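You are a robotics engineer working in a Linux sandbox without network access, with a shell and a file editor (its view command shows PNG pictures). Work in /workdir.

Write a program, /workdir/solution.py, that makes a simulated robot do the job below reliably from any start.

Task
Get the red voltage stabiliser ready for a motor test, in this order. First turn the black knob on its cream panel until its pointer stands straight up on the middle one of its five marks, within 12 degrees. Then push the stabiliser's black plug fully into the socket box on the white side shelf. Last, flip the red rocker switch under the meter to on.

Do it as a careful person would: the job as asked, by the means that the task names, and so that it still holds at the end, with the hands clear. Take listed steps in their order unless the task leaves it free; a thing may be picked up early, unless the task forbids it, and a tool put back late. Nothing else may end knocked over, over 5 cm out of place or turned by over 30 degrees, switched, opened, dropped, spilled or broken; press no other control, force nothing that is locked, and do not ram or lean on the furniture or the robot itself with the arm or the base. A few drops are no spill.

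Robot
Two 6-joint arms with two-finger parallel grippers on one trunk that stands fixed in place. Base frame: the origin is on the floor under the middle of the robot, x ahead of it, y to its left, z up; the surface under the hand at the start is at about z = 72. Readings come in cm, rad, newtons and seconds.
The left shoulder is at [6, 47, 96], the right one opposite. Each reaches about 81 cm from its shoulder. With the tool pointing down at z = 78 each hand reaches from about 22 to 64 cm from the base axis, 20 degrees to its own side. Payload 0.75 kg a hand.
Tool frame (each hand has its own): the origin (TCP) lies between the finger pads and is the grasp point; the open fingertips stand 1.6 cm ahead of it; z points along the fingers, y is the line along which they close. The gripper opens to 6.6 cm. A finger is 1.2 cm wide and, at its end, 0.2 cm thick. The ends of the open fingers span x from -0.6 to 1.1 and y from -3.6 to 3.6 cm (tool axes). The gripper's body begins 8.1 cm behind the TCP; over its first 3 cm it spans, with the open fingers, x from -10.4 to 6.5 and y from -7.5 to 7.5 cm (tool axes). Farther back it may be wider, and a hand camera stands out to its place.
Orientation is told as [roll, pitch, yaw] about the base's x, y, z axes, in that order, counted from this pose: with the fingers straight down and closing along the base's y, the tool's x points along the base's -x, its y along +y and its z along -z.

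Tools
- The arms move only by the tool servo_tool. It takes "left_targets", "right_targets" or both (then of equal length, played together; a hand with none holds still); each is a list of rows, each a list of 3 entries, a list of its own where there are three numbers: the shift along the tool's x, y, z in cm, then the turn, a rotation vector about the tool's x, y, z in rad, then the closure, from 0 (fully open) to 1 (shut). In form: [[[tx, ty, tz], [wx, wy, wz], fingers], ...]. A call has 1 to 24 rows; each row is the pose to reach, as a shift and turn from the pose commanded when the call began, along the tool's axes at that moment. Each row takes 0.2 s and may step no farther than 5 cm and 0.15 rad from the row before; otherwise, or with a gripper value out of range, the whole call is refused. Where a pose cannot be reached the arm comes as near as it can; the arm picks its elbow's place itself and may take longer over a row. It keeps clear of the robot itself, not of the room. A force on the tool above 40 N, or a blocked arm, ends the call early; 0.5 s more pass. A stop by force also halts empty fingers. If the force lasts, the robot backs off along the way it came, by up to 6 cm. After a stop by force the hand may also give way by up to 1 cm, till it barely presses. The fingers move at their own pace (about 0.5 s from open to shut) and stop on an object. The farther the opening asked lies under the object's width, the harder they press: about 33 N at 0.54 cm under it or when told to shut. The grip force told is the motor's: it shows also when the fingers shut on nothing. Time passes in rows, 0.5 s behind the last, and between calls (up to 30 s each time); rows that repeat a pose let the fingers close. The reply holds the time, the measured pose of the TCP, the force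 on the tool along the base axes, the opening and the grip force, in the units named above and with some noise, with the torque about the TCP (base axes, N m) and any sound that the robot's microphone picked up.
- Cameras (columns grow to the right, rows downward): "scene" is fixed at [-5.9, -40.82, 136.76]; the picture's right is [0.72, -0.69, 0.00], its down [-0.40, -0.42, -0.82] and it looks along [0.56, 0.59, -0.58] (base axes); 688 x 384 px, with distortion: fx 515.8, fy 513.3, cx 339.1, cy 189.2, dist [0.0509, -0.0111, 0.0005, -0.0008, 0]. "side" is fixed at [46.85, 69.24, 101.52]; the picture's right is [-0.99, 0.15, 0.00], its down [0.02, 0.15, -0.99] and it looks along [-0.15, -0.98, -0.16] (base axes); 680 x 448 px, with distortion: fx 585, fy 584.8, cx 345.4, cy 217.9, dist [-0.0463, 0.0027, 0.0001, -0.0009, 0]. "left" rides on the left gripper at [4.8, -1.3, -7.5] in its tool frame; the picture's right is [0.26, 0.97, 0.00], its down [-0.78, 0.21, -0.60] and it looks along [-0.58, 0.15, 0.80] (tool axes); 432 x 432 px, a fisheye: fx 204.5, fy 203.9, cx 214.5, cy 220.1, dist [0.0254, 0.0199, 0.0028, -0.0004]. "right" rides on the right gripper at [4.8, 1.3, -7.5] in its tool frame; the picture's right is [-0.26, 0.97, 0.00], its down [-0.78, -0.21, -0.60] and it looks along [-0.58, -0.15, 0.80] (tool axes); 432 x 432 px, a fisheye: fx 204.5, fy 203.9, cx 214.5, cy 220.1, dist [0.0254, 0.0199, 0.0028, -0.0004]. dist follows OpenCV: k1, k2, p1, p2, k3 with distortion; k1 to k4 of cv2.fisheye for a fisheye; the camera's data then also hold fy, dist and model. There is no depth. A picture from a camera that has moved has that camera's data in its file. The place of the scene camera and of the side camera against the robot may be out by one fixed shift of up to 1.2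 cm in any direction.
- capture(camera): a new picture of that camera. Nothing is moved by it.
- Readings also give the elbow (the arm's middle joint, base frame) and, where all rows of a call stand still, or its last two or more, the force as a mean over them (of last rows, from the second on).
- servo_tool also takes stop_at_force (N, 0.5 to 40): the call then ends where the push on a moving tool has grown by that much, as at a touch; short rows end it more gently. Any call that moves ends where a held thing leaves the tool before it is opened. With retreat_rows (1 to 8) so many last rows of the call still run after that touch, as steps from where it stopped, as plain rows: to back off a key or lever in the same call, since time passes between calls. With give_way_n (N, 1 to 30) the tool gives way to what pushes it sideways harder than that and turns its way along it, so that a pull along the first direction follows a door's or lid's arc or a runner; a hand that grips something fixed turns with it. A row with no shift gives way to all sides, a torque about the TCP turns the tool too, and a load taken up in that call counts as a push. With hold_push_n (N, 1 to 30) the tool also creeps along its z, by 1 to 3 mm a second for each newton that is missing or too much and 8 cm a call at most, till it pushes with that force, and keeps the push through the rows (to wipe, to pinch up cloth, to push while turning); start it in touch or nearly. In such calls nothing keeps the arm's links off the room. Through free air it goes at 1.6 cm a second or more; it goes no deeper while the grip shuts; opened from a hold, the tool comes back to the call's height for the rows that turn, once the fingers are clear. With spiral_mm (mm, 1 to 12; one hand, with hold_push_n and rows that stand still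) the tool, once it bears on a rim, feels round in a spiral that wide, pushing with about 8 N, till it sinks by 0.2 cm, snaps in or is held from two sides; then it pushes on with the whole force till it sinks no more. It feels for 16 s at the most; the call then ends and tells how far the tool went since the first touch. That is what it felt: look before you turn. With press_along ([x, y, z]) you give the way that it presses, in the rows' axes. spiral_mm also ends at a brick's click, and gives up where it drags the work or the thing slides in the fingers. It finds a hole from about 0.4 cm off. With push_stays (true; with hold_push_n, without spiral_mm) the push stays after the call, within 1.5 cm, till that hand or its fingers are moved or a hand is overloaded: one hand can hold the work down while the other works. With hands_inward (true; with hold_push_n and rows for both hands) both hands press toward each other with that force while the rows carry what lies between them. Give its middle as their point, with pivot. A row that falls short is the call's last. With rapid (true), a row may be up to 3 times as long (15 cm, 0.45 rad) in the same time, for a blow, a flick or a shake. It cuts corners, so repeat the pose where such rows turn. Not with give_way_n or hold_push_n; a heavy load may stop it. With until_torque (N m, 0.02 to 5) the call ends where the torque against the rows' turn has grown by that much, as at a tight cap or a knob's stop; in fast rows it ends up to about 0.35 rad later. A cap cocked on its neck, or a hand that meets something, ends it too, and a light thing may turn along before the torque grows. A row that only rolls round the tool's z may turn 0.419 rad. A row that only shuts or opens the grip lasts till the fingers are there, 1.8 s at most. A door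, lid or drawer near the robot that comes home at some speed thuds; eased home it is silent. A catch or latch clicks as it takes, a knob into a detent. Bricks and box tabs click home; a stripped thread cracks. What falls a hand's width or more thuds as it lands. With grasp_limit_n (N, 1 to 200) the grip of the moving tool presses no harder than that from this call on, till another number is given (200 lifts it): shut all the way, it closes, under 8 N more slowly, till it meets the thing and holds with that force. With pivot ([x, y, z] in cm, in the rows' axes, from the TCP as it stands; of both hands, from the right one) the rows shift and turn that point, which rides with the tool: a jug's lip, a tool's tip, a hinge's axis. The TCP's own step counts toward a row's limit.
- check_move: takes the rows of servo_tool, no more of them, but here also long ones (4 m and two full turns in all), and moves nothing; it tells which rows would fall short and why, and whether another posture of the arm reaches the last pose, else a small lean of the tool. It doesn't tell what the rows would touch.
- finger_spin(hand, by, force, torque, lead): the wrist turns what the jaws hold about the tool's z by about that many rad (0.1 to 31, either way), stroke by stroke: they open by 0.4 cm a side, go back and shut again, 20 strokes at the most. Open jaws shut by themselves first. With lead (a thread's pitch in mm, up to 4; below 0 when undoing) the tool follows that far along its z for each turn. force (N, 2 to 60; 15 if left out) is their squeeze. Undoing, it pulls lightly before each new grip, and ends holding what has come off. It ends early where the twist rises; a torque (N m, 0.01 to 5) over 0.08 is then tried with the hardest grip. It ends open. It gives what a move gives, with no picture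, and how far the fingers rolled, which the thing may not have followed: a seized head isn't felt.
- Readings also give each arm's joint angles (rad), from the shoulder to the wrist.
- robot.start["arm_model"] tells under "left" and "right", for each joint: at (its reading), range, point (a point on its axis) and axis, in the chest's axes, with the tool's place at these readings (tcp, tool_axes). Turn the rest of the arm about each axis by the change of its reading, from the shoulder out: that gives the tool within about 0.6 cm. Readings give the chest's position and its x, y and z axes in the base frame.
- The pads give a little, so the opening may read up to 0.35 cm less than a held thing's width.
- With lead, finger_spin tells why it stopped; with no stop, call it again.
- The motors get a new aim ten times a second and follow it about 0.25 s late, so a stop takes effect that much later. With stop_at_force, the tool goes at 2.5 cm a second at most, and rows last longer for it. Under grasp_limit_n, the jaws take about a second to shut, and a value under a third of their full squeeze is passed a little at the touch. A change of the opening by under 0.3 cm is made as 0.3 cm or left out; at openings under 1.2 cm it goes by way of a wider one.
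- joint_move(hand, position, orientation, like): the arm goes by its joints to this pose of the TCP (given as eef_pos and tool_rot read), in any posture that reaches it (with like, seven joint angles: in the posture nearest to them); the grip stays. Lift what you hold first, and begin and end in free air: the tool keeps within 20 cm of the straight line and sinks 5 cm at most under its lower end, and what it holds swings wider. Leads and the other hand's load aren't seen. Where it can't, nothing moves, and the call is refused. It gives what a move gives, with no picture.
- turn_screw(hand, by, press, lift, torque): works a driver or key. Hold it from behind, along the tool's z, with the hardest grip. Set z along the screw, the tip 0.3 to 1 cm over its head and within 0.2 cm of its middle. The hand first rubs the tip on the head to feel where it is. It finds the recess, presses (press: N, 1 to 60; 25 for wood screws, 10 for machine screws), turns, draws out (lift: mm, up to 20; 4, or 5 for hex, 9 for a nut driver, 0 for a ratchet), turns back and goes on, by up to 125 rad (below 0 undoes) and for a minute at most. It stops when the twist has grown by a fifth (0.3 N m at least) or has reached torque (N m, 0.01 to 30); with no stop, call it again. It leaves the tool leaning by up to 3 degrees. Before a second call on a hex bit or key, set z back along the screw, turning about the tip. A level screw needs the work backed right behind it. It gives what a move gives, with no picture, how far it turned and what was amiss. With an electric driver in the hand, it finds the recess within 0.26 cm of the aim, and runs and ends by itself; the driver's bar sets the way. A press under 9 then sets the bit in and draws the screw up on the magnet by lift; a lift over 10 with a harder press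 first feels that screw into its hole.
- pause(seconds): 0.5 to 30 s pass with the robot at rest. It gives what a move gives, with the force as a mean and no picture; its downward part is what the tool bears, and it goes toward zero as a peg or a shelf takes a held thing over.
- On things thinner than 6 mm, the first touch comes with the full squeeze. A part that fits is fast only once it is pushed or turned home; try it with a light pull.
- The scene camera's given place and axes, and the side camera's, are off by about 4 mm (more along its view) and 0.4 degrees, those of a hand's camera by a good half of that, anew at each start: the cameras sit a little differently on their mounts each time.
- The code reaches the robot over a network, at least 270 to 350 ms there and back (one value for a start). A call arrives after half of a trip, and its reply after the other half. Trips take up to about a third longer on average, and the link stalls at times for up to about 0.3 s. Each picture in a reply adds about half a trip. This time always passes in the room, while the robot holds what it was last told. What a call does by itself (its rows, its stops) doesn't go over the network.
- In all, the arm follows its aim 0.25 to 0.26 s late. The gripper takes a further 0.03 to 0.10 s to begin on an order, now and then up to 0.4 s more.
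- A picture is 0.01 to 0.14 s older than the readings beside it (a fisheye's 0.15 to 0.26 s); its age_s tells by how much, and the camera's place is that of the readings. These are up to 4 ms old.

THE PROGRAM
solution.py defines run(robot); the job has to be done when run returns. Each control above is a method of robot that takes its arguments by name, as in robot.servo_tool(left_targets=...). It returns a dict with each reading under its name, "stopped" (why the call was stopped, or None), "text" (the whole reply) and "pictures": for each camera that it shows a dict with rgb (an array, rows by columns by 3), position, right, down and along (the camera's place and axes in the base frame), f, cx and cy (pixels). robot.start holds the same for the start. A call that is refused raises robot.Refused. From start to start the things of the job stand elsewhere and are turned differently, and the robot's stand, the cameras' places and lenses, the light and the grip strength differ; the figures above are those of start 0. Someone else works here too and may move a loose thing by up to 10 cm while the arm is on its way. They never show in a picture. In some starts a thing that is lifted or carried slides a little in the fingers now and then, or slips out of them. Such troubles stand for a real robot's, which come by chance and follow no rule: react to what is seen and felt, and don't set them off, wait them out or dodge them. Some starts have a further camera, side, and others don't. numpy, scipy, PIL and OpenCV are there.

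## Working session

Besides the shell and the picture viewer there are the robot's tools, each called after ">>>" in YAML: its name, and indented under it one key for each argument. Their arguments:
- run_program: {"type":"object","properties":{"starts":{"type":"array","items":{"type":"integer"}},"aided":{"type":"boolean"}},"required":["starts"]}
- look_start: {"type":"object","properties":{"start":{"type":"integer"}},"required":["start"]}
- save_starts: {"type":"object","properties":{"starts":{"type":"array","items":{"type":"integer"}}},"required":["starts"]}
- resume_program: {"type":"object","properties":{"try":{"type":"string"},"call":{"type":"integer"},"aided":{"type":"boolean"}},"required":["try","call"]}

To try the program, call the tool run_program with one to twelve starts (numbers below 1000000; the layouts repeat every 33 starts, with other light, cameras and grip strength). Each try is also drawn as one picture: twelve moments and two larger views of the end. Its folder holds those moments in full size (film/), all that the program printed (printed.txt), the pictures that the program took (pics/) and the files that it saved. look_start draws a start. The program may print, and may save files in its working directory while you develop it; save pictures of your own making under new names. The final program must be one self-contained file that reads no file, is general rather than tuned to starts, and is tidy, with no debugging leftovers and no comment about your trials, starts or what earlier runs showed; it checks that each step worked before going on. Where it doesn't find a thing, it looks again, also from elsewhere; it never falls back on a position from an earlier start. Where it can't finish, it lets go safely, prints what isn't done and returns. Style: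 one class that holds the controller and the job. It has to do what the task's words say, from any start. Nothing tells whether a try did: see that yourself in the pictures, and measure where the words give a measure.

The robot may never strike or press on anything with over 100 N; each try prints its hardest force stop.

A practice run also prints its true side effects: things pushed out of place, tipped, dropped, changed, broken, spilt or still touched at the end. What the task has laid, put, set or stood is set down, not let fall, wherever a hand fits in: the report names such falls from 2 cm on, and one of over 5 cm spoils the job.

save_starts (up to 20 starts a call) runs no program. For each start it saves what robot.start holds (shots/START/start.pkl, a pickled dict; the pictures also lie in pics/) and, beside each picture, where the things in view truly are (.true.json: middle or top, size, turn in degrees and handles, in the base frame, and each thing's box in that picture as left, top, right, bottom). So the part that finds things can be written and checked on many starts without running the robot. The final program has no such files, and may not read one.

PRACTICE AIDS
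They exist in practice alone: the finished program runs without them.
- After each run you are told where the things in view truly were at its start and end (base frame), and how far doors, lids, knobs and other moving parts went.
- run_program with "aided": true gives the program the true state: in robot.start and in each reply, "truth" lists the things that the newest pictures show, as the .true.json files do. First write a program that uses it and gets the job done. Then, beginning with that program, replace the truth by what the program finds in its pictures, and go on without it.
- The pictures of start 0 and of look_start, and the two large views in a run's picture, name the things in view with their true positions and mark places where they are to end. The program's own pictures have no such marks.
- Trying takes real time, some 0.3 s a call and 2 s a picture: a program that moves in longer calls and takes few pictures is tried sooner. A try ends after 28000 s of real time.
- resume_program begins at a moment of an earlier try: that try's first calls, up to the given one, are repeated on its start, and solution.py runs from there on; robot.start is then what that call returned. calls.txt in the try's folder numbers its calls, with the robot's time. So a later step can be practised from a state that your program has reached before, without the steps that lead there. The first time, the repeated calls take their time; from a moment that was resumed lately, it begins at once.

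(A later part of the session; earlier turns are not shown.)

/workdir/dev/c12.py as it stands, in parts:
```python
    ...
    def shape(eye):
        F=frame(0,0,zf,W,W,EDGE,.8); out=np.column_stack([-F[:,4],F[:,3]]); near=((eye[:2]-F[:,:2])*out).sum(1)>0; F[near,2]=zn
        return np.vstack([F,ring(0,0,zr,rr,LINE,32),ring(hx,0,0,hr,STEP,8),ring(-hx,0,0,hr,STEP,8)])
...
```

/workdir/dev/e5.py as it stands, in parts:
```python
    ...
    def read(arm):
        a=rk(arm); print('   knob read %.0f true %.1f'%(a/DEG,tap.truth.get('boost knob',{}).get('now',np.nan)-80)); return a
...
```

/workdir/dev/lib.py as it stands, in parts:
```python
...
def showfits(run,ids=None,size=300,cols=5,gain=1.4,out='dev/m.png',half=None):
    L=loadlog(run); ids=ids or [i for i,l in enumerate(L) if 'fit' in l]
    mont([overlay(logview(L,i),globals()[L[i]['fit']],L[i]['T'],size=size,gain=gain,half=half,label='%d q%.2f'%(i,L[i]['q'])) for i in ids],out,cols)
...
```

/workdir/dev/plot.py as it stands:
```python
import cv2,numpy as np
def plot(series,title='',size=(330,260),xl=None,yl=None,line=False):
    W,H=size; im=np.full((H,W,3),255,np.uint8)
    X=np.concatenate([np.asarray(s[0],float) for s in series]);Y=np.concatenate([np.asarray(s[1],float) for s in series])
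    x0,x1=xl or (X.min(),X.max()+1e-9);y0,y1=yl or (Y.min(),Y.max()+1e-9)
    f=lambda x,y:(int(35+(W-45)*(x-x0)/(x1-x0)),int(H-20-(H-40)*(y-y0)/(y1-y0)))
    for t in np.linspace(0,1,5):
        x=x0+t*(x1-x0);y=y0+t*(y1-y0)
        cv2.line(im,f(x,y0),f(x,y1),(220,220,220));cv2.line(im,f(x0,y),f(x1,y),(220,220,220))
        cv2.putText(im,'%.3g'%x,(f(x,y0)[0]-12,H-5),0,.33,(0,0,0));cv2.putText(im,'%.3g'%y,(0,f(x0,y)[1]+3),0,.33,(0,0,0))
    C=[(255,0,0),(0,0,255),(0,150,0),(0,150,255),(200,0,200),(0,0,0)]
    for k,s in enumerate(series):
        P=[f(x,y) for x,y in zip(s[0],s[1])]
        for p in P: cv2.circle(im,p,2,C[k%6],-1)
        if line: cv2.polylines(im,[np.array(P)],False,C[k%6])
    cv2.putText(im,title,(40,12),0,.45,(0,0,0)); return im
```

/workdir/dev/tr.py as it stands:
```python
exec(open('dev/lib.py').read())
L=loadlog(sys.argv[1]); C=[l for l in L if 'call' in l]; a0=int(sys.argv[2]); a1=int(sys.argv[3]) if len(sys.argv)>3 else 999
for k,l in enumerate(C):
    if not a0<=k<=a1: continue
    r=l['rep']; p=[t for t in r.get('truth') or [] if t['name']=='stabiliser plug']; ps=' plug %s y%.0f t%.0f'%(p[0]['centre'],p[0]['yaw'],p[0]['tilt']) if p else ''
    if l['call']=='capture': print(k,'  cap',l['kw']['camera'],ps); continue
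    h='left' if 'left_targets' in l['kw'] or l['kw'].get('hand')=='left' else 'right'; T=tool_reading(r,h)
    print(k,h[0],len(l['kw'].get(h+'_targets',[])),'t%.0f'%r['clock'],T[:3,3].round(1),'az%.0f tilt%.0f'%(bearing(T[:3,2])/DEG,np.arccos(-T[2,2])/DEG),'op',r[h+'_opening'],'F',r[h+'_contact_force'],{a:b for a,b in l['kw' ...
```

>>> run_program:
  starts: [0,1,3]
  aided: true

```text
start 0: the program ran to its end; ended at 225 s after 103 calls; force stops 1, the hardest at 40 N; side effects: none; picture: runs/020_start0/film.png
truly, at the start (base frame, cm): boost knob middle [44.1, -19.7, 79.6], turned to 0.0 degrees (shut 0.0, open 160.0); stabiliser plug middle [38.7, 3.3, 74.0], turned -127.0 degrees; socket middle [57.3, 6.4, 72.5], turned 45.0 degrees; stabiliser switch middle [51.9, -11.1, 75.6], turned to -12.0 degrees (shut -12.0, open 12.0); voltage stabiliser middle [58.6, -26.3, 80.6], turned 50.0 degrees; stabiliser cord middle [52.0, 6.2, 71.9]; purple slot pick middle [44.4, -30.2, 73.0], turned 140.0 degrees; bearing cup middle [41.9, -38.0, 72.8], turned 45.0 degrees; wooden tool handle middle [48.3, -36.2, 73.3], turned 146.0 degrees; insulation film square middle [25.2, -39.4, 72.0], its own corners [[26.6, -40.3, 72.0], [26.2, -38.0, 72.0], [23.9, -38.5, 72.0], [24.3, -40.7, 72.0]], 100% lying open; insulation film square middle [27.4, -42.6, 72.0], its own corners [[27.5, -44.3, 72.0], [29.0, -42.6, 72.0], [27.2, -41.0, 72.0], [25.7, -42.7, 72.0]], 100% lying open; insulation film square middle [22.7, -41.9, 72.0], its own corners [[23.7, -43.2, 72.0], [24.0, -40.9, 72.0], [21.6, -40.6, 72.0], [21.4, -42.9, 72.0]], 100% lying open; insulation film square middle [24.8, -45.2, 72.0], its own corners [[24.5, -46.8, 72.0], [26.4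, -45.6, 72.0], [25.2, -43.6, 72.0], [23.2, -44.8, 72.0]], 100% lying open; insulation film square middle [20.1, -44.5, 72.0], its own corners [[20.8, -46.0, 72.0], [21.7, -43.9, 72.0], [19.5, -42.9, 72.0], [18.6, -45.0, 72.0]], 100% lying open; insulation film square middle [22.3, -47.7, 72.0], its own corners [[21.5, -49.2, 72.0], [23.7, -48.6, 72.0], [23.1, -46.3, 72.0], [20.8, -46.9, 72.0]], 100% lying open; small motor rotor middle [44.9, -51.4, 74.0], turned 107.0 degrees
truly, at the end (base frame, cm): boost knob middle [44.1, -19.7, 79.6], turned to 80.0 degrees (shut 0.0, open 160.0); stabiliser plug middle [56.6, 7.0, 73.9], turned -134.0 degrees; socket middle [57.3, 6.4, 72.5], turned 45.0 degrees; stabiliser switch middle [51.9, -11.1, 75.8], turned to 12.0 degrees (shut -12.0, open 12.0); insulation film square middle [25.2, -39.4, 72.0], its own corners [[26.6, -40.3, 72.0], [26.2, -38.0, 72.0], [23.9, -38.5, 72.0], [24.3, -40.7, 72.0]], 100% lying open; insulation film square middle [27.4, -42.6, 72.0], its own corners [[27.5, -44.3, 72.0], [29.0, -42.6, 72.0], [27.2, -41.0, 72.0], [25.7, -42.7, 72.0]], 100% lying open; insulation film square middle [22.7, -41.9, 72.0], its own corners [[23.7, -43.2, 72.0], [24.0, -40.9, 72.0], [21.6, -40.6, 72.0], [21.4, -42.9, 72.0]], 100% lying open; insulation film square middle [24.8, -45.2, 72.0], its own corners [[24.5, -46.8, 72.0], [26.4, -45.6, 72.0], [25.2, -43.6, 72.0], [23.2, -44.8, 72.0]], 100% lying open; insulation film square middle [20.1, -44.5, 72.0], its own corners [[20.8, -46.0, 72.0], [21.7, -43.9, 72.0], [19.5, -42.9, 72.0], [18.6, -45.0, 72.0]], 100% lying open; insulation film square middle [22.3, -47.7, 72.0], its own corners [[21.5, -49.2, 72.0], [23.7, -48.6, 72.0], [23.1, -46.3, 72.0], [20.8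, -46.9, 72.0]], 100% lying open; ball bearing middle [17.7, -49.2, 72.5], turned 45.0 degrees; bearing cup middle [41.9, -38.0, 72.8], turned 45.0 degrees; ball bearing middle [15.5, -53.0, 72.5], turned 45.0 degrees; purple slot pick middle [44.4, -30.2, 73.0], turned 140.0 degrees; wooden tool handle middle [48.3, -36.2, 73.3], turned 146.0 degrees; small motor rotor middle [44.9, -51.4, 74.0], turned 107.0 degrees
truly, parts that move: boost knob turns from 0 (shut) to 160 (open) degrees: 0 at the start, 0 to 80.7 on the way, 80 at the end; stabiliser switch turns from -12 (shut) to 12 (open) degrees: -12 at the start, -12 to 12 on the way, 12 at the end; voltmeter needle turns from 0 (shut) to 90 (open) degrees: -0 at the start, -0 to 64.6 on the way, 64.6 at the end; small counter wheel turns from 0 (shut) to 360 (open) degrees: 0 at the start, 0 to 0 on the way, 0 at the end
1]
   fit#39 panel q=0.78 moved [ 0.18 -0.03  0.27] [ 0.1 -0.9  0.2]
   fit#42 socket q=0.70 moved [1.46 0.67 0.29] [0.1 0.1 0. ]
   fit#45 socket q=0.76 moved [ 0.04  0.02 -0.15] [ 0.   0.8 -0.2]
> find_plug left call 34
   fit#50 plug q=0.60 moved [0.02 0.02 0.04] [0.6 0.3 0.2]
> confirm_plug left call 38
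   fit#53 plug q=0.60 moved [0.02 0.02 0.04] [0.6 0.3 0.2]
   fit#54 plug q=0.51 moved [-1.58 -1.53  1.3 ] [-11.1   1.4   3.1]
   fit#55 plug q=0.52 moved [-0.09 -0.06  0.08] [ 2.6 -1.3 -1.1]
   fit#56 plug q=0.42 moved [-0.19  0.92  0.35] [14.   1.5 10.4]
   fit#57 plug q=0.72 moved [-0.05 -0.13  0.14] [-1.9 -1.9 -5.2]
> confirm_plug left call 40
   fit#60 plug q=0.72 moved [-0.05 -0.13  0.14] [-1.9 -1.9 -5.2]
   fit#61 plug q=0.60 moved [-0.11 -0.06 -0.2 ] [ 0.4 -0.1 -1.7]
   fit#62 plug q=0.63 moved [0.04 0.1  0.11] [ 2.   2.1 -5.5]
   fit#63 plug q=0.60 moved [-0.08  0.23 -0.08] [-6.7 -0.6  3. ]
> take_plug left call 42
   fit#66 plug q=0.68 moved [ 0.1   0.48 -0.25] [ 5.9 -2.5 -0.7]
   fit#69 plug q=0.63 moved [ 0.   -0.43  0.26] [-4.1  0.5  0.4]
   fit#74 plug q=0.65 moved [-0.06 -0.24  0.28] [-3.6  0.1  2.6]
   fit#75 plug q=0.65 moved [-0.   -0.32  0.3 ] [-4.  -0.5  1.7]
   fit#80 plug q=0.72 moved [ 0.03 -0.1   0.03] [-0.3  0.1  1.1]
   fit#81 socket q=0.73 moved [ 0.15 -0.04 -0.09] [ 0.2 -0.1 -0. ]
   fit#84 plug q=0.70 moved [-0.01  0.04 -0.03] [ 2.  -0.4  0.8]
   fit#85 socket q=0.71 moved [0.07 0.1  0.04] [-0.1 -0.6  0.1]
> push_plug left call 56
   [call 67 servo_tool stopped: stopped in row 4 (left hand): the force on the tool passed its limit at 40 N (the readings are from after the stop); the commanded pose is now the measured one]
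   fit#102 plug q=0.68 moved [ 0.01 -0.06  0.04] [-2.2  0.4  0.7]
   fit#103 plug q=0.68 moved [ 0.01 -0.08  0.05] [-2.3  0.5  0.7]
   fit#104 socket q=0.75 moved [ 0.02 -0.03 -0.08] [ 0.2  0.1 -0.1]
   fit#107 plug q=0.71 moved [-0.01  0.02  0.  ] [ 0.3 -0.1  1.1]
   fit#108 socket q=0.69 moved [0.03 0.06 0.02] [-0.2 -0.3  0.2]
> push_plug left call 74
> switch_on call 87
   fit#124 panel q=0.80 moved [-0.02  0.02  0.04] [ 0.2  0.3 -0.2]
   fit#127 panel q=0.77 moved [-0.    0.04 -0.02] [ 0.4 -0.1 -0. ]
   fit#129 panel q=0.75 moved [-0.01  0.04 -0.01] [ 0.5  0.  -0.1]
> press_rocker right call 92
   fit#132 panel q=0.85 moved [-0.02  0.07 -0.05] [-0.3 -0.1  0.1]
   fit#141 panel q=0.79 moved [-0.01  0.04 -0.  ] [-0.2 -0.1  0. ]
left []
offsets [ 0.6  0.3 -0.5  0.   0.8 -0.1] [ 1.5 -0.1 -0.1 -3.  -1.4  1.2]

start 1: the program ran to its end; ended at 196 s after 80 calls; force stops 0; side effects: none; picture: runs/020_start1/film.png
truly, at the start (base frame, cm): boost knob middle [40.5, -16.1, 79.6], turned to 0.0 degrees (shut 0.0, open 160.0); stabiliser plug middle [40.8, -5.9, 74.0], turned -155.0 degrees; socket middle [53.7, 9.9, 72.5], turned 45.0 degrees; stabiliser switch middle [48.4, -7.6, 75.6], turned to -12.0 degrees (shut -12.0, open 12.0); voltage stabiliser middle [55.1, -22.8, 80.6], turned 50.0 degrees; purple slot pick middle [40.9, -26.6, 73.0], turned 140.0 degrees; bearing cup middle [38.4, -34.5, 72.8], turned 45.0 degrees; wooden tool handle middle [44.7, -32.6, 73.3], turned 146.0 degrees; stabiliser cord middle [54.0, 0.1, 71.3]; insulation film square middle [21.7, -35.9, 72.0], its own corners [[23.1, -36.8, 72.0], [22.7, -34.5, 72.0], [20.3, -34.9, 72.0], [20.7, -37.2, 72.0]], 100% lying open; insulation film square middle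 [23.8, -39.1, 72.0], its own corners [[24.0, -40.8, 72.0], [25.5, -39.0, 72.0], [23.7, -37.5, 72.0], [22.2, -39.2, 72.0]], 100% lying open; insulation film square middle [19.2, -38.4, 72.0], its own corners [[20.2, -39.7, 72.0], [20.5, -37.4, 72.0], [18.1, -37.1, 72.0], [17.8, -39.4, 72.0]], 100% lying open; insulation film square middle [21.3, -41.7, 72.0], its own corners [[20.9, -43.3, 72.0], [22.9, -42.1, 72.0], [21.6, -40.0, 72.0], [19.7, -41.2, 72.0]], 100% lying open; insulation film square middle [16.6, -40.9, 72.0], its own corners [[17.2, -42.5, 72.0], [18.2, -40.4, 72.0], [16.0, -39.4, 72.0], [15.0, -41.5, 72.0]], 100% lying open
truly, at the end (base frame, cm): boost knob middle [40.5, -16.1, 79.6], turned to 80.0 degrees (shut 0.0, open 160.0); stabiliser plug middle [53.1, 10.6, 73.9], turned -135.0 degrees; socket middle [53.7, 9.9, 72.5], turned 45.0 degrees; stabiliser switch middle [48.4, -7.6, 75.8], turned to 12.0 degrees (shut -12.0, open 12.0); insulation film square middle [23.8, -39.1, 72.0], its own corners [[24.0, -40.8, 72.0], [25.5, -39.0, 72.0], [23.7, -37.5, 72.0], [22.2, -39.2, 72.0]], 100% lying open; insulation film square middle [21.7, -35.9, 72.0], its own corners [[23.1, -36.8, 72.0], [22.7, -34.5, 72.0], [20.3, -34.9, 72.0], [20.7, -37.2, 72.0]], 100% lying open; insulation film square middle [21.3, -41.7, 72.0], its own corners [[20.9, -43.3, 72.0], [22.9, -42.1, 72.0], [21.6, -40.0, 72.0], [19.7, -41.2, 72.0]], 100% lying open; insulation film square middle [19.2, -38.4, 72.0], its own corners [[20.2, -39.7, 72.0], [20.5, -37.4, 72.0], [18.1, -37.1, 72.0], [17.8, -39.4, 72.0]], 100% lying open; insulation film square middle [18.7, -44.2, 72.0], its own corners [[17.9, -45.7, 72.0], [20.2, -45.1, 72.0], [19.5, -42.7, 72.0], [17.3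, -43.3, 72.0]], 100% lying open; bearing cup middle [38.4, -34.5, 72.8], turned 45.0 degrees; insulation film square middle [16.6, -40.9, 72.0], its own corners [[17.2, -42.5, 72.0], [18.2, -40.4, 72.0], [16.0, -39.4, 72.0], [15.0, -41.5, 72.0]], 100% lying open; ball bearing middle [14.1, -45.7, 72.5], turned 45.0 degrees; small motor rotor middle [41.4, -47.9, 74.0], turned 107.0 degrees; wooden tool handle middle [44.7, -32.6, 73.3], turned 146.0 degrees; purple slot pick middle [40.9, -26.6, 73.0], turned 140.0 degrees; gas lighter middle [50.2, -42.7, 72.6], turned 7.0 degrees
truly, parts that move: boost knob turns from 0 (shut) to 160 (open) degrees: 0 at the start, 0 to 81.2 on the way, 80 at the end; stabiliser switch turns from -12 (shut) to 12 (open) degrees: -12 at the start, -12 to 12 on the way, 12 at the end; voltmeter needle turns from 0 (shut) to 90 (open) degrees: -0 at the start, -0 to 64.6 on the way, 64.6 at the end
> survey call 0
> set_knob call 2
   fit#5 panel q=0.84 moved [-0.85  0.87 -2.28] [ 2.7 -0.4 -0.4]
   fit#8 panel q=0.74 moved [0.19 0.04 0.  ] [ 0.5 -0.4  0.4]
   fit#10 panel q=0.75 moved [ 0.07  0.03 -0.03] [ 0.4 -0.3  0.1]
   fit#13 panel q=0.73 moved [ 0.07 -0.07  0.02] [ 0.8 -0.4  0.2]
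   fit#21 panel q=0.80 moved [ 0.22 -0.07 -0.03] [-0.4 -0.5  0.4]
   fit#24 panel q=0.70 moved [ 0.01 -0.02 -0.01] [ 0.9 -0.3  0.1]
   fit#32 panel q=0.76 moved [ 0.03 -0.   -0.03] [-0.3 -0.2  0.2]
> plug_in call 26
   fit#36 panel q=0.85 moved [ 1.53  0.25 -0.96] [-0.  -0.8  2.3]
   fit#39 panel q=0.77 moved [-0.02 -0.    0.12] [-0.1 -0.5  0.3]
   fit#42 socket q=0.80 moved [ 0.6   0.46 -0.02] [-0.   0.8  0.2]
   fit#45 socket q=0.86 moved [ 0.02  0.05 -0.01] [-0.2  0.5  0.2]
> find_plug left call 34
   fit#50 plug q=0.69 moved [ 0.13 -0.14  0.14] [-0.8 -2.5 -3.2]
> confirm_plug left call 38
   fit#53 plug q=0.69 moved [ 0.13 -0.14  0.14] [-0.8 -2.5 -3.2]
   fit#54 plug q=0.61 moved [ 0.36 -0.11  0.1 ] [-2.1 -1.5  2.4]
   fit#55 plug q=0.69 moved [-0.14  0.26  0.23] [-1.8  2.4 -4.3]
   fit#56 plug q=0.67 moved [-0.16 -0.09 -0.14] [ 7.  -3.5  6. ]
> take_plug left call 40
   fit#59 plug q=0.71 moved [ 0.21 -0.06  0.  ] [-4.6  1.6 -3.6]
   fit#62 plug q=0.70 moved [0.01 0.07 0.06] [-0.2 -0.2 -0.6]
   fit#67 plug q=0.70 moved [ 0.05 -0.08 -0.  ] [0.2 0.8 0.6]
   fit#71 plug q=0.81 moved [ 0.01 -0.07 -0.06] [-0.4  0.6  0.6]
   fit#72 socket q=0.67 moved [0.08 0.04 0.03] [-0.2 -0.1  0.1]
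   fit#76 plug q=0.76 moved [ 0.02  0.   -0.  ] [-0.1  0.8  0.2]
   fit#77 socket q=0.70 moved [0.03 0.   0.02] [ 0.2 -0.2  0.1]
> push_plug left call 54
> switch_on call 64
   fit#90 panel q=0.83 moved [-0.06 -0.   -0.05] [-0.1  0.2 -0.2]
   fit#93 panel q=0.76 moved [-0.04  0.03  0.01] [-0.1 -0.1 -0.1]
   fit#95 panel q=0.78 moved [0.02 0.02 0.04] [ 0.1 -0.4 -0. ]
> press_rocker left call 69
   fit#98 panel q=0.83 moved [-0.11 -0.12  0.08] [-0.4 -0.2 -0.3]
   fit#107 panel q=0.76 moved [-0.07 -0.05  0.05] [-0.6  0.1 -0.2]
left []
offsets [ 0.   0.3 -0.3  1.7  1.2  0.3] [-1.1 -0.2 -0.6  2.8 -0.2  0. ]

start 3: the program ran to its end; ended at 422 s after 160 calls; force stops 0; side effects: none; picture: runs/020_start3/film.png
truly, at the start (base frame, cm): boost knob middle [47.6, -16.1, 79.6], turned to 0.0 degrees (shut 0.0, open 160.0); stabiliser plug middle [39.3, -1.9, 74.0], turned 123.0 degrees; socket middle [60.8, 9.9, 72.5], turned 45.0 degrees; stabiliser switch middle [55.4, -7.5, 75.6], turned to -12.0 degrees (shut -12.0, open 12.0); voltage stabiliser middle [62.2, -22.8, 80.6], turned 50.0 degrees; purple slot pick middle [48.0, -26.6, 73.0], turned 140.0 degrees; bearing cup middle [45.5, -34.5, 72.8], turned 45.0 degrees; wooden tool handle middle [51.8, -32.6, 73.3], turned 146.0 degrees; stabiliser cord middle [59.9, 0.6, 72.3]; insulation film square middle [28.8, -35.8, 72.0], its own corners [[30.2, -36.8, 72.0], [29.8, -34.5, 72.0], [27.4, -34.9, 72.0], [27.8, -37.2, 72.0]], 100% lying open; insulation film square middle [30.9, -39.1, 72.0], its own corners [[31.1, -40.8, 72.0], [32.6, -39.0, 72.0], [30.8, -37.4, 72.0], [29.2, -39.2, 72.0]], 100% lying open; steel pin middle [48.6, -40.5, 72.1], turned 45.0 degrees; insulation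 film square middle [26.2, -38.4, 72.0], its own corners [[27.3, -39.7, 72.0], [27.6, -37.4, 72.0], [25.2, -37.1, 72.0], [24.9, -39.4, 72.0]], 100% lying open; insulation film square middle [28.4, -41.6, 72.0], its own corners [[28.0, -43.3, 72.0], [30.0, -42.1, 72.0], [28.7, -40.0, 72.0], [26.7, -41.2, 72.0]], 100% lying open; insulation film square middle [23.7, -40.9, 72.0], its own corners [[24.3, -42.5, 72.0], [25.3, -40.4, 72.0], [23.1, -39.4, 72.0], [22.1, -41.5, 72.0]], 100% lying open; capacitor with a cream lead middle [59.3, -37.6, 73.5], turned 146.0 degrees
truly, at the end (base frame, cm): boost knob middle [47.6, -16.1, 79.6], turned to 80.0 degrees (shut 0.0, open 160.0); stabiliser plug middle [61.5, 9.2, 73.9], turned 45.0 degrees; socket middle [60.8, 9.9, 72.5], turned 45.0 degrees; stabiliser switch middle [55.4, -7.6, 75.8], turned to 12.0 degrees (shut -12.0, open 12.0); insulation film square middle [26.2, -38.4, 72.0], its own corners [[27.3, -39.7, 72.0], [27.6, -37.4, 72.0], [25.2, -37.1, 72.0], [24.9, -39.4, 72.0]], 100% lying open; insulation film square middle [28.8, -35.8, 72.0], its own corners [[30.2, -36.8, 72.0], [29.8, -34.5, 72.0], [27.4, -34.9, 72.0], [27.8, -37.2, 72.0]], 100% lying open; insulation film square middle [23.7, -40.9, 72.0], its own corners [[24.3, -42.5, 72.0], [25.3, -40.4, 72.0], [23.1, -39.4, 72.0], [22.1, -41.5, 72.0]], 100% lying open; insulation film square middle [28.4, -41.6, 72.0], its own corners [[28.0, -43.3, 72.0], [30.0, -42.1, 72.0], [28.7, -40.0, 72.0], [26.7, -41.2, 72.0]], 100% lying open; insulation film square middle [30.9, -39.1, 72.0], its own corners [[31.1, -40.8, 72.0], [32.6, -39.0, 72.0], [30.8, -37.4, 72.0], [29.2, -39.2, 72.0]], 100% lying open; insulation film square middle [25.8, -44.2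, 72.0], its own corners [[25.0, -45.7, 72.0], [27.2, -45.1, 72.0], [26.6, -42.7, 72.0], [24.4, -43.3, 72.0]], 100% lying open; ball bearing middle [21.2, -45.7, 72.5], turned 45.0 degrees; ball bearing middle [19.1, -49.5, 72.5], turned 45.0 degrees; bearing cup middle [45.5, -34.5, 72.8], turned 45.0 degrees; fibre slot wedge middle [17.7, -55.2, 72.1], turned 35.0 degrees; small motor rotor middle [48.4, -47.9, 74.0], turned 107.0 degrees; purple slot pick middle [48.0, -26.6, 73.0], turned 140.0 degrees
truly, parts that move: boost knob turns from 0 (shut) to 160 (open) degrees: 0 at the start, 0 to 82.1 on the way, 80 at the end; stabiliser switch turns from -12 (shut) to 12 (open) degrees: -12 at the start, -12 to 12 on the way, 12 at the end; voltmeter needle turns from 0 (shut) to 90 (open) degrees: -0 at the start, -0 to 64.6 on the way, 64.6 at the end; small counter wheel turns from 0 (shut) to 360 (open) degrees: 0 at the start, 0 to 0 on the way, 0 at the end
0.72 moved [-0.07  0.09 -0.11] [-1.2 -0.2  0.7]
> confirm_plug left call 61
   fit#102 plug q=0.72 moved [-0.07  0.09 -0.11] [-1.2 -0.2  0.7]
   fit#103 plug q=0.70 moved [0.2  0.04 0.21] [ 0.3 -2.1  0.4]
   fit#104 plug q=0.71 moved [ 0.02 -0.05 -0.06] [ 0.7 -1.5  2.6]
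   fit#105 plug q=0.63 moved [-0.16 -0.09  0.18] [-0.1  3.6 -1.2]
> restand_plug call 63
> take_plug right 6.6 call 64
   fit#109 plug q=0.73 moved [-0.51 -0.1  -0.26] [ 4.9  4.6 -0.6]
   fit#112 plug q=0.72 moved [0.01 0.08 0.06] [ 0.   0.3 -0.2]
> stand_plug right call 71
> plug_in call 77
> find_plug left call 77
   fit#126 plug q=0.74 moved [0. 0. 0.] [-0.2  0.4 -0.1]
> confirm_plug left call 81
   fit#129 plug q=0.74 moved [0. 0. 0.] [-0.2  0.4 -0.1]
   fit#130 plug q=0.74 moved [0.1  0.22 0.03] [ 2.2 -0.1 -1.2]
   fit#131 plug q=0.66 moved [ 0.   -0.   -0.01] [ 0.2 -0.6  0. ]
   fit#132 plug q=0.61 moved [-0.12 -0.24  0.06] [-2.   0.2 -1.4]
> restand_plug call 83
> take_plug right 6.6 call 84
   fit#136 plug q=0.73 moved [-0.24 -0.18  0.01] [0.1 0.6 1.3]
   fit#139 plug q=0.69 moved [ 0.04 -0.05  0.07] [ 0.8 -0.1 -0.6]
> stand_plug right call 91
> plug_in call 98
> find_plug left call 98
   fit#154 plug q=0.72 moved [ 0.03 -0.03  0.03] [-0.2 -0.8  3.7]
> confirm_plug left call 102
   fit#157 plug q=0.72 moved [ 0.03 -0.03  0.03] [-0.2 -0.8  3.7]
   fit#158 plug q=0.76 moved [0.11 0.22 0.02] [-1.2 -1.3  2.1]
   fit#159 plug q=0.63 moved [-0.04  0.02  0.05] [0.3 0.9 3.1]
   fit#160 plug q=0.62 moved [-0.09 -0.21 -0.01] [1.5 0.8 2. ]
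> take_plug left call 104
   fit#163 plug q=0.75 moved [ 0.02 -0.1   0.  ] [ 1.   3.6 -2.3]
   fit#168 plug q=0.71 moved [ 0.01 -0.01  0.01] [ 0.8 -0.6  0.4]
   fit#173 plug q=0.80 moved [-0.03  0.04  0.06] [ 0.1 -0.6  0.4]
   fit#177 plug q=0.91 moved [ 0.01 -0.01 -0.01] [ 1.  -0.4  0.3]
   fit#178 socket q=0.85 moved [ 0.14 -0.04 -0.15] [ 0.  -0.1  0.2]
   fit#182 plug q=0.89 moved [0.01 0.01 0.01] [-0.1 -0.4  0.6]
   fit#183 socket q=0.84 moved [ 0.03  0.02 -0.17] [ 0.2  0.  -0.1]
> push_plug left call 120
> switch_on call 135
   fit#201 panel q=0.81 moved [0.14 0.03 0.03] [ 0.2 -0.   0.1]
   fit#204 panel q=0.75 moved [ 0.05  0.01 -0.04] [-0.5  0.5 -0.1]
   fit#206 panel q=0.74 moved [ 0.   -0.01 -0.04] [-0.3  0.3 -0.2]
> press_rocker right call 140
   fit#209 panel q=0.77 moved [0.08 0.02 0.09] [-0.5  0.4  0.2]
   fit#226 panel q=0.69 moved [0.09 0.02 0.06] [-0.3  0.4  0.2]
left []
offsets [ 1.   0.2 -0.8 -2.7 -0.5 -1.3] [ 1.1  0.2 -0.4 -3.4 -0.9  0.8]
```

View /workdir/runs/020_start0/film.png

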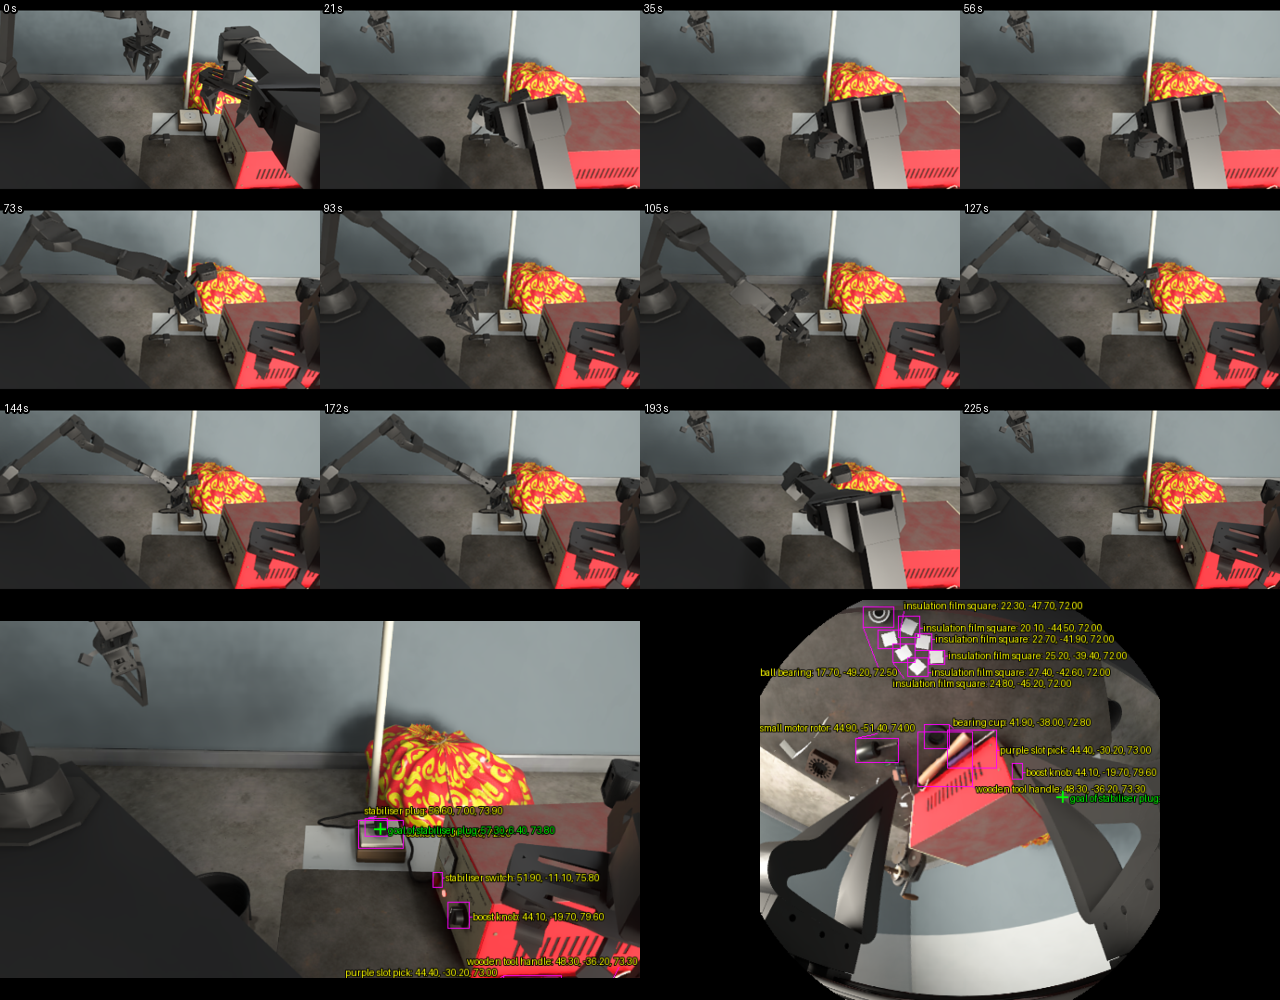

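```bash
cd /workdir; python dev/tr.py 020_start0 40 88; echo; grep -v "fit#" runs/020_start3/printed.txt | head -40
```

```text
40   cap left  plug [38.7, 3.3, 74.0] y-127 t2
41 l 6 t105 [35.4  2.6 80.3] az-7 tilt35 op 6.6 F [8.4, -17.8, -7.9]   
42   cap left  plug [38.7, 3.3, 74.0] y-127 t2
43 l 8 t111 [36.7  4.1 79.8] az-37 tilt38 op 6.6 F [6.9, -14.8, -9.7]   
44   cap left  plug [38.7, 3.3, 74.0] y-127 t2
45 l 7 t114 [38.4  3.2 77.2] az-40 tilt43 op 6.6 F [-6.9, 7.9, 8.6]   
46   cap left  plug [38.7, 3.3, 74.0] y-127 t2
47 l 5 t117 [39.1  2.4 75.7] az-40 tilt39 op 6.6 F [-7.2, 10.8, 8.6]   
48 l 4 t119 [39.2  2.3 75.6] az-40 tilt39 op 3.3 F [-5.1, 9.3, 7.9]   
49 l 7 t121 [39.3  2.3 78.8] az-39 tilt39 op 3.3 F [8.0, -12.8, -12.7]   
50   cap left  plug [38.9, 3.5, 77.1] y-126 t2
51 l 15 t127 [56.9  5.6 79.6] az-48 tilt43 op 3.3 F [-19.5, 11.7, 7.1]   
52 l 4 t129 [57.1  5.8 78.8] az-48 tilt43 op 3.3 F [-4.4, 1.9, 4.3]   
53 l 3 t130 [57.1  5.9 78.8] az-48 tilt43 op 3.3 F [-4.8, 0.5, -2.4]   
54   cap left  plug [56.4, 6.7, 77.0] y-136 t2
55 l 4 t133 [57.5  6.  78.2] az-46 tilt43 op 3.3 F [4.4, -2.5, 2.8]   
56   cap left  plug [56.8, 6.8, 76.3] y-134 t2
57 l 4 t137 [57.1  6.1 77.2] az-46 tilt41 op 3.3 F [-18.7, 13.2, 6.2]   
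58 l 3 t138 [57.4  6.2 77.5] az-46 tilt41 op 3.3 F [-12.8, 7.6, -1.1]   
59 l 4 t140 [57.3  6.1 76. ] az-46 tilt41 op 3.3 F [-15.7, 10.1, 7.7]   
60 l 3 t141 [57.2  6.1 76.1] az-46 tilt41 op 3.3 F [9.1, -7.3, -10.7]   
61 l 3 t143 [57.3  6.2 76.2] az-46 tilt40 op 3.3 F [5.7, -4.9, -9.2]   
62 l 3 t144 [57.3  6.1 76.3] az-46 tilt41 op 3.3 F [-1.6, -0.4, -2.8]   
63 l 4 t146 [57.3  6.1 75.9] az-46 tilt41 op 3.3 F [2.9, -1.7, 5.1]   
64 l 4 t148 [57.4  6.1 75.8] az-45 tilt41 op 3.3 F [-25.3, 16.3, 12.4]   
65 l 4 t149 [57.5  6.  75.8] az-46 tilt42 op 3.3 F [-13.0, 10.1, 15.2]   
66 l 5 t151 [57.5  5.9 75.7] az-46 tilt42 op 3.29 F [-23.5, 15.3, 19.9]   
67 l 6 t152 [57.2  6.1 75.7] az-46 tilt41 op 3.29 F [-10.0, 4.5, 2.5]   stopped in row 4 (left hand): the force on the tool passed its limit a
68 l 7 t155 [57.3  6.2 79.1] az-45 tilt42 op 3.29 F [15.8, -10.3, -11.3]   
69 l 3 t156 [57.4  6.  79.3] az-45 tilt42 op 3.29 F [-15.5, 8.8, 3.7]   
70 l 3 t158 [57.5  5.9 79.4] az-45 tilt43 op 3.29 F [-7.3, 4.1, 5.2]   
71 l 3 t159 [57.4  6.  78.8] az-45 tilt43 op 3.29 F [1.8, -2.6, 3.3]   
72   cap left  plug [56.7, 7.0, 76.9] y-135 t1
73 l 4 t163 [57.5  6.2 78. ] az-46 tilt44 op 3.29 F [5.1, -4.7, 3.2]   
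74   cap left  plug [56.8, 7.0, 76.1] y-135 t3
75 l 4 t166 [57.3  6.2 77.5] az-46 tilt43 op 3.29 F [-8.7, 5.6, 7.3]   
76 l 3 t168 [57.4  6.1 77.2] az-46 tilt43 op 3.29 F [-17.9, 10.8, 7.5]   
77 l 4 t169 [57.5  6.1 76.4] az-45 tilt44 op 3.29 F [-18.0, 10.7, 7.5]   
78 l 3 t171 [57.4  6.1 76.4] az-46 tilt44 op 3.29 F [16.5, -10.3, -12.5]   
79 l 3 t172 [57.4  6.1 76.4] az-46 tilt44 op 3.29 F [-5.5, 0.9, 1.0]   
80 l 3 t174 [57.5  6.1 76.3] az-45 tilt45 op 3.29 F [4.5, -2.8, 3.2]   
81 l 3 t175 [57.5  6.1 76.3] az-45 tilt45 op 3.29 F [5.9, -5.2, -8.0]   
82 l 3 t176 [57.4  6.1 76.3] az-46 tilt45 op 3.29 F [15.3, -9.0, -12.6]   
83 l 4 t178 [57.5  6.1 75.6] az-45 tilt43 op 3.29 F [-18.0, 12.2, 11.3]  ['heard: snap'] 
84 l 3 t180 [57.5  6.1 75.6] az-46 tilt43 op 3.29 F [-7.9, 2.6, 3.8]   
85 l 4 t181 [57.7  6.1 75.7] az-45 tilt44 op 6.59 F [1.5, 0.1, -1.8]   
86 l 8 t184 [55.8  8.1 78.9] az-45 tilt45 op 6.59 F [16.3, -8.8, -10.8]   
87 l 20 t189 [ 27.   37.9 104.2] az-24 tilt17 op 6.59 F [10.7, -5.8, 5.5]   
88 r 16 t193 [ 39.5 -11.1  91.9] az-45 tilt38 op 6.55 F [-8.1, -17.0, -0.5]   

> survey call 0
> set_knob call 2
> plug_in call 31
> find_plug left call 39
> confirm_plug left call 43
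> confirm_plug left call 45
> confirm_plug left call 49
> confirm_plug left call 51
> confirm_plug left call 55
> confirm_plug left call 61
> restand_plug call 63
> take_plug right 6.6 call 64
> stand_plug right call 71
> plug_in call 77
> find_plug left call 77
> confirm_plug left call 81
> restand_plug call 83
> take_plug right 6.6 call 84
> stand_plug right call 91
> plug_in call 98
> find_plug left call 98
> confirm_plug left call 102
> take_plug left call 104
> push_plug left call 120
> switch_on call 135
> press_rocker right call 140
left []
offsets [ 1.   0.2 -0.8 -2.7 -0.5 -1.3] [ 1.1  0.2 -0.4 -3.4 -0.9  0.8]
```

```bash
cd /workdir; sed -n '/find_plug/,/restand_plug/p' runs/020_start3/printed.txt | head -60; python dev/tr.py 020_start3 39 105 | cut -c1-120; ls runs/020_start3/pics | head -80 | tr '\n' ' '
```

```text
> find_plug left call 39
   fit#55 plug q=0.60 moved [ 0.05 -0.01 -0.06] [ 0.3 -0.2  0.5]
> confirm_plug left call 43
   fit#58 plug q=0.60 moved [ 0.05 -0.01 -0.06] [ 0.3 -0.2  0.5]
   fit#59 plug q=0.37 moved [ 1.81 -0.29  0.98] [-5.2  0.8 -1. ]
   fit#60 plug q=0.56 moved [ 0. -0.  0.] [-0.1 -0.1  0. ]
   fit#61 plug q=0.33 moved [-2.55 -0.44  0.88] [-1.8  1.3 -5.3]
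   fit#62 plug q=0.59 moved [ 0.06 -0.26 -0.1 ] [-1.6  1.7 -1.8]
> confirm_plug left call 45
   fit#65 plug q=0.59 moved [ 0.06 -0.26 -0.1 ] [-1.6  1.7 -1.8]
   fit#66 plug q=0.23 moved [1.36 0.49 1.35] [ 0.5 -3.2 -3.8]
   fit#67 plug q=0.54 moved [-0.03  0.48 -0.21] [ 7.  -1.2  0.4]
   fit#68 plug q=0.27 moved [0.56 1.49 1.33] [ 1.5  0.  12.4]
   fit#71 plug q=0.59 moved [ 0.08 -0.01  0.01] [ 0.3 -0.1  0.2]
> confirm_plug left call 49
   fit#74 plug q=0.59 moved [ 0.08 -0.01  0.01] [ 0.3 -0.1  0.2]
   fit#75 plug q=0.41 moved [ 0.13  0.21 -0.24] [-7.4 -0.3 -2.4]
   fit#76 plug q=0.66 moved [ 0.15 -0.08 -0.06] [ 1.8 -0.5  0.4]
   fit#77 plug q=0.41 moved [ 0.23 -0.25 -0.08] [ 6.6 -0.5 -2.6]
   fit#78 plug q=0.57 moved [ 0.01 -0.01 -0.02] [-0.1  0.1 -0.1]
> confirm_plug left call 51
   fit#81 plug q=0.57 moved [ 0.01 -0.01 -0.02] [-0.1  0.1 -0.1]
   fit#82 plug q=0.34 moved [-1.12  1.15 -0.49] [ 7.9 -0.6 -9.7]
   fit#83 plug q=0.52 moved [ 0.05 -0.04  0.03] [3.8 1.6 1.5]
   fit#84 plug q=0.38 moved [-1.31 -1.63  0.6 ] [ -9.4   0.3 -11.4]
   fit#87 plug q=0.50 moved [-0.26 -0.04 -0.06] [ 0.2  0.5 -0.6]
   fit#88 plug q=0.68 moved [-0.03 -0.   -0.04] [ 0.1  0.3 -0. ]
> confirm_plug left call 55
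   fit#92 plug q=0.68 moved [-0.03 -0.   -0.04] [ 0.1  0.3 -0. ]
   fit#93 plug q=0.31 moved [ 2.43 -0.78 -0.33] [ 1.1  2.1 17.8]
   fit#94 plug q=0.49 moved [ 0.1 -0.   0.1] [0.4 0.1 0.1]
   fit#95 plug q=0.23 moved [-0.15  0.41  0.03] [ 5.7 -1.8 -4.1]
   fit#99 plug q=0.72 moved [-0.07  0.09 -0.11] [-1.2 -0.2  0.7]
> confirm_plug left call 61
   fit#102 plug q=0.72 moved [-0.07  0.09 -0.11] [-1.2 -0.2  0.7]
   fit#103 plug q=0.70 moved [0.2  0.04 0.21] [ 0.3 -2.1  0.4]
   fit#104 plug q=0.71 moved [ 0.02 -0.05 -0.06] [ 0.7 -1.5  2.6]
   fit#105 plug q=0.63 moved [-0.16 -0.09  0.18] [-0.1  3.6 -1.2]
> restand_plug call 63
> find_plug left call 77
   fit#126 plug q=0.74 moved [0. 0. 0.] [-0.2  0.4 -0.1]
> confirm_plug left call 81
   fit#129 plug q=0.74 moved [0. 0. 0.] [-0.2  0.4 -0.1]
   fit#130 plug q=0.74 moved [0.1  0.22 0.03] [ 2.2 -0.1 -1.2]
   fit#131 plug q=0.66 moved [ 0.   -0.   -0.01] [ 0.2 -0.6  0. ]
   fit#132 plug q=0.61 moved [-0.12 -0.24  0.06] [-2.   0.2 -1.4]
> restand_plug call 83
> find_plug left call 98
   fit#154 plug q=0.72 moved [ 0.03 -0.03  0.03] [-0.2 -0.8  3.7]
> confirm_plug left call 102
   fit#157 plug q=0.72 moved [ 0.03 -0.03  0.03] [-0.2 -0.8  3.7]
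   fit#158 plug q=0.76 moved [0.11 0.22 0.02] [-1.2 -1.3  2.1]
   fit#159 plug q=0.63 moved [-0.04  0.02  0.05] [0.3 0.9 3.1]
   fit#160 plug q=0.62 moved [-0.09 -0.21 -0.01] [1.5 0.8 2. ]
> take_plug left call 104
   fit#163 plug q=0.75 moved [ 0.02 -0.1   0.  ] [ 1.   3.6 -2.3]
   fit#168 plug q=0.71 moved [ 0.01 -0.01  0.01] [ 0.8 -0.6  0.4]
   fit#173 plug q=0.80 moved [-0.03  0.04  0.06] [ 0.1 -0.6  0.4]
   fit#177 plug q=0.91 moved [ 0.01 -0.01 -0.01] [ 1.  -0.4  0.3]
   fit#178 socket q=0.85 moved [ 0.14 -0.04 -0.15] [ 0.  -0.1  0.2]
39   cap left  plug [39.3, -1.9, 74.0] y123 t0
40   cap scene  plug [39.3, -1.9, 74.0] y123 t0
41   cap side  plug [39.3, -1.9, 74.0] y123 t0
42 l 7 t114 [46.2 14.8 81.2] az-38 tilt29 op 6.6 F [13.7, -9.5, -6.2]   
43   cap left  plug [39.3, -1.9, 74.0] y123 t0
44 l 13 t125 [39.  14.6 80.1] az-14 tilt36 op 6.6 F [-7.2, 7.9, 6.2]   
45   cap left  plug [39.3, -1.9, 74.0] y123 t0
46 l 4 t130 [40.2 11.8 81.8] az-12 tilt36 op 6.6 F [-7.1, 12.3, 3.4]   
47   cap left  plug [39.3, -1.9, 74.0] y123 t0
48 l 10 t135 [54.5  6.5 80.7] az-37 tilt29 op 6.6 F [-17.0, 14.3, 2.5]   
49   cap left  plug [39.3, -1.9, 74.0] y123 t0
50 l 6 t147 [62.8  7.2 81.9] az-26 tilt45 op 6.6 F [-14.3, 11.9, 5.7]   
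51   cap left  plug [39.3, -1.9, 74.0] y123 t0
52 l 11 t153 [51.3  0.8 81.1] az-3 tilt47 op 6.6 F [-12.8, 18.1, 5.4]   
53   cap left  plug [39.3, -1.9, 74.0] y123 t0
54 l 15 t159 [36.9  8.5 81.2] az-50 tilt29 op 6.6 F [-8.3, 10.9, 5.4]   
55   cap left  plug [39.3, -1.9, 74.0] y123 t0
56 l 24 t169 [41.9 15.3 85.7] az61 tilt38 op 6.6 F [1.8, -2.8, 4.8]   
57 l 4 t170 [42.2 16.4 80.6] az61 tilt38 op 6.6 F [2.5, -5.3, 4.5]   
58   cap left  plug [39.3, -1.9, 74.0] y123 t0
59 l 24 t179 [43.8  2.  80.7] az-43 tilt25 op 6.6 F [1.8, -3.7, 4.6]   
60 l 4 t181 [44.5  1.  81. ] az-47 tilt29 op 6.6 F [2.7, -3.7, 6.0]   
61   cap left  plug [39.3, -1.9, 74.0] y123 t0
62 l 5 t187 [36.   1.  80.2] az-59 tilt34 op 6.6 F [10.4, -14.6, -7.4]   
63   cap left  plug [39.3, -1.9, 74.0] y123 t0
64 l 19 t194 [ 26.6  38.9 103.9] az-14 tilt15 op 6.6 F [7.8, -5.4, 3.0]   
65 r 23 t205 [37.2 -5.6 80.2] az35 tilt37 op 6.6 F [-8.0, -10.2, 7.1]   
66   cap right  plug [39.3, -1.9, 74.0] y123 t0
67 r 7 t208 [38.4 -4.7 77.6] az28 tilt31 op 6.6 F [-7.9, -13.2, 4.4]   
68   cap right  plug [39.3, -1.9, 74.0] y123 t0
69 r 6 t212 [39.6 -4.  75.8] az28 tilt31 op 6.6 F [-9.0, -11.8, 6.8]   
70 r 4 t214 [39.8 -3.9 75.9] az28 tilt32 op 3.3 F [-3.4, -3.1, 5.0]   
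71 r 7 t216 [39.6 -4.  78.6] az27 tilt31 op 3.3 F [8.8, 14.0, -11.0]   
72 r 4 t218 [38.2 -2.1 78.2] az30 tilt34 op 3.3 F [0.4, -2.1, 4.6]   
73 r 6 t220 [38.3 -1.9 76.3] az30 tilt34 op 3.27 F [-5.6, -12.0, 10.1]   
74 r 3 t221 [38.4 -1.9 76.3] az30 tilt35 op 3.27 F [2.0, 1.9, -1.4]   
75 r 4 t223 [38.4 -1.9 76.3] az30 tilt35 op 6.57 F [0.3, 1.0, -1.2]   
76 r 8 t226 [36.2 -3.3 79.4] az29 tilt35 op 6.57 F [7.3, 11.8, -9.9]   
77 r 24 t231 [ 26.2 -37.3 103.8] az36 tilt15 op 6.57 F [10.0, 5.8, 4.2]   
78   cap scene  plug [38.1, 0.2, 74.0] y120 t1
79   cap side  plug [38.1, 0.2, 74.0] y120 t1
80 l 19 t241 [33.9  3.2 83.9] az-56 tilt29 op 6.6 F [-6.3, 12.3, 4.0]   
81   cap left  plug [38.1, 0.2, 74.0] y120 t1
82 l 11 t247 [33.7  0.1 80.8] az-14 tilt37 op 6.6 F [-4.6, 14.6, 3.7]   
83   cap left  plug [38.1, 0.2, 74.0] y120 t1
84 l 24 t255 [ 26.9  38.6 103.8] az-18 tilt15 op 6.6 F [8.3, -5.8, 5.1]   
85 r 23 t266 [35.4 -3.3 79.6] az24 tilt33 op 6.57 F [-4.8, -12.1, 5.0]   
86   cap right  plug [38.1, 0.2, 74.0] y120 t1
87 r 6 t269 [37.1 -2.6 77.5] az25 tilt33 op 6.57 F [-7.8, -12.7, 5.9]   
88   cap right  plug [38.1, 0.2, 74.0] y120 t1
89 r 6 t272 [38.3 -1.9 75.6] az25 tilt32 op 6.57 F [-8.3, -13.3, 6.3]   
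90 r 4 t274 [38.3 -1.8 75.6] az25 tilt32 op 3.3 F [-6.3, -10.2, 4.6]   
91 r 7 t276 [38.3 -2.  78.2] az25 tilt32 op 3.27 F [7.6, 11.1, -10.3]   
92 r 5 t278 [35.1  0.3 78. ] az25 tilt33 op 3.27 F [-4.8, -14.4, 4.8]   
93 r 6 t280 [35.   0.5 75.9] az25 tilt34 op 3.27 F [-5.0, -15.5, 12.1]   
94 r 3 t282 [35.   0.6 75.9] az25 tilt34 op 3.27 F [-0.2, -2.9, -0.8]   
95 r 4 t284 [35.1  0.6 76. ] az25 tilt34 op 6.57 F [0.8, 2.8, -1.2]   
96 r 8 t286 [33.  -0.3 79.1] az25 tilt34 op 6.57 F [7.5, 15.0, -10.0]   
97 r 24 t292 [ 26.3 -37.4 103.8] az37 tilt15 op 6.57 F [9.0, 6.7, 4.9]   
98 r 1 t293 [ 26.3 -37.4 103.8] az37 tilt15 op 6.57 F [9.0, 5.7, 4.2]   
99   cap scene  plug [35.1, 2.7, 74.0] y114 t1
100   cap side  plug [35.1, 2.7, 74.0] y114 t1
101 l 18 t302 [30.7  5.4 83.5] az-57 tilt29 op 6.6 F [-6.2, 11.1, 5.3]   
102   cap left  plug [35.1, 2.7, 74.0] y114 t1
103 l 13 t308 [30.8  2.8 80.8] az-13 tilt37 op 6.6 F [-3.6, 14.6, 4.4]   
104   cap left  plug [35.1, 2.7, 74.0] y114 t1
105 l 9 t314 [31.6  0.2 80. ] az26 tilt42 op 6.6 F [-5.8, 22.0, 3.4]   
000_left.json 000_left.png 000_right.json 000_right.png 000_scene.json 000_scene.png 000_side.json 000_side.png 006_right.json 006_right.png 008_right.json 008_right.png 009_right.json 009_right.png 016_right.json 016_right.png 025_right.json 025_right.png 028_right.json 028_right.png 040_right.json 040_right.png 046_left.json 046_left.png 048_left.json 048_left.png 051_left.json 051_left.png 053_left.json 053_left.png 054_scene.json 054_scene.png 055_side.json 055_side.png 058_left.json 058_left.png 061_left.json 061_left.png 063_left.json 063_left.png 066_left.json 066_left.png 069_left.json 069_left.png 071_left.json 071_left.png 074_left.json 074_left.png 078_left.json 078_left.png 082_left.json 082_left.png 084_left.json 084_left.png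 089_right.json 089_right.png 091_right.json 091_right.png 103_scene.json 103_scene.png 104_side.json 104_side.png 106_left.json 106_left.png 109_left.json 109_left.png 113_right.json 113_right.png 115_right.json 115_right.png 127_scene.json 127_scene.png 128_side.json 128_side.png 130_left.json 130_left.png 132_left.json 132_left.png 135_left.json 135_left.png 
```

```bash
cd /workdir; cat dev/mont.py; python - <<'E'
import cv2,numpy as np
a=cv2.imread('runs/020_start3/pics/054_scene.png'); b=cv2.imread('runs/020_start3/pics/055_side.png')
h=max(a.shape[0],b.shape[0]); im=np.zeros((h,a.shape[1]+b.shape[1],3),np.uint8); im[:a.shape[0],:a.shape[1]]=a; im[:b.shape[0],a.shape[1]:]=b
cv2.imwrite('dev/m.png',np.clip(im*1.3,0,255).astype(np.uint8))
E
python - <<'E'
exec(open('/workdir/dev/lib.py').read())
showfits('020_start3',[55,62,71,78,88,99],size=220,cols=6,out='dev/m2.png',half=70)
E
```

```text
import sys,cv2,numpy as np
def mont(files,out,cols,scale=1.0,labels=None):
    ims=[cv2.imread(f) if isinstance(f,str) else f for f in files]
    ims=[cv2.resize(i,None,fx=scale,fy=scale,interpolation=cv2.INTER_AREA if scale<1 else cv2.INTER_CUBIC) for i in ims]
    h=max(i.shape[0] for i in ims);w=max(i.shape[1] for i in ims)
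    rows=(len(ims)+cols-1)//cols
    M=np.zeros((rows*h,cols*w,3),np.uint8)
    for k,i in enumerate(ims):
        r,c=divmod(k,cols);M[r*h:r*h+i.shape[0],c*w:c*w+i.shape[1]]=i
        if labels: cv2.putText(M,str(labels[k]),(c*w+3,r*h+15),0,0.5,(0,255,255),1)
    cv2.imwrite(out,M)
if __name__=='__main__':
    mont(sys.argv[4:],sys.argv[1],int(sys.argv[2]),float(sys.argv[3]),[f.split('/')[-1] for f in sys.argv[4:]])
```

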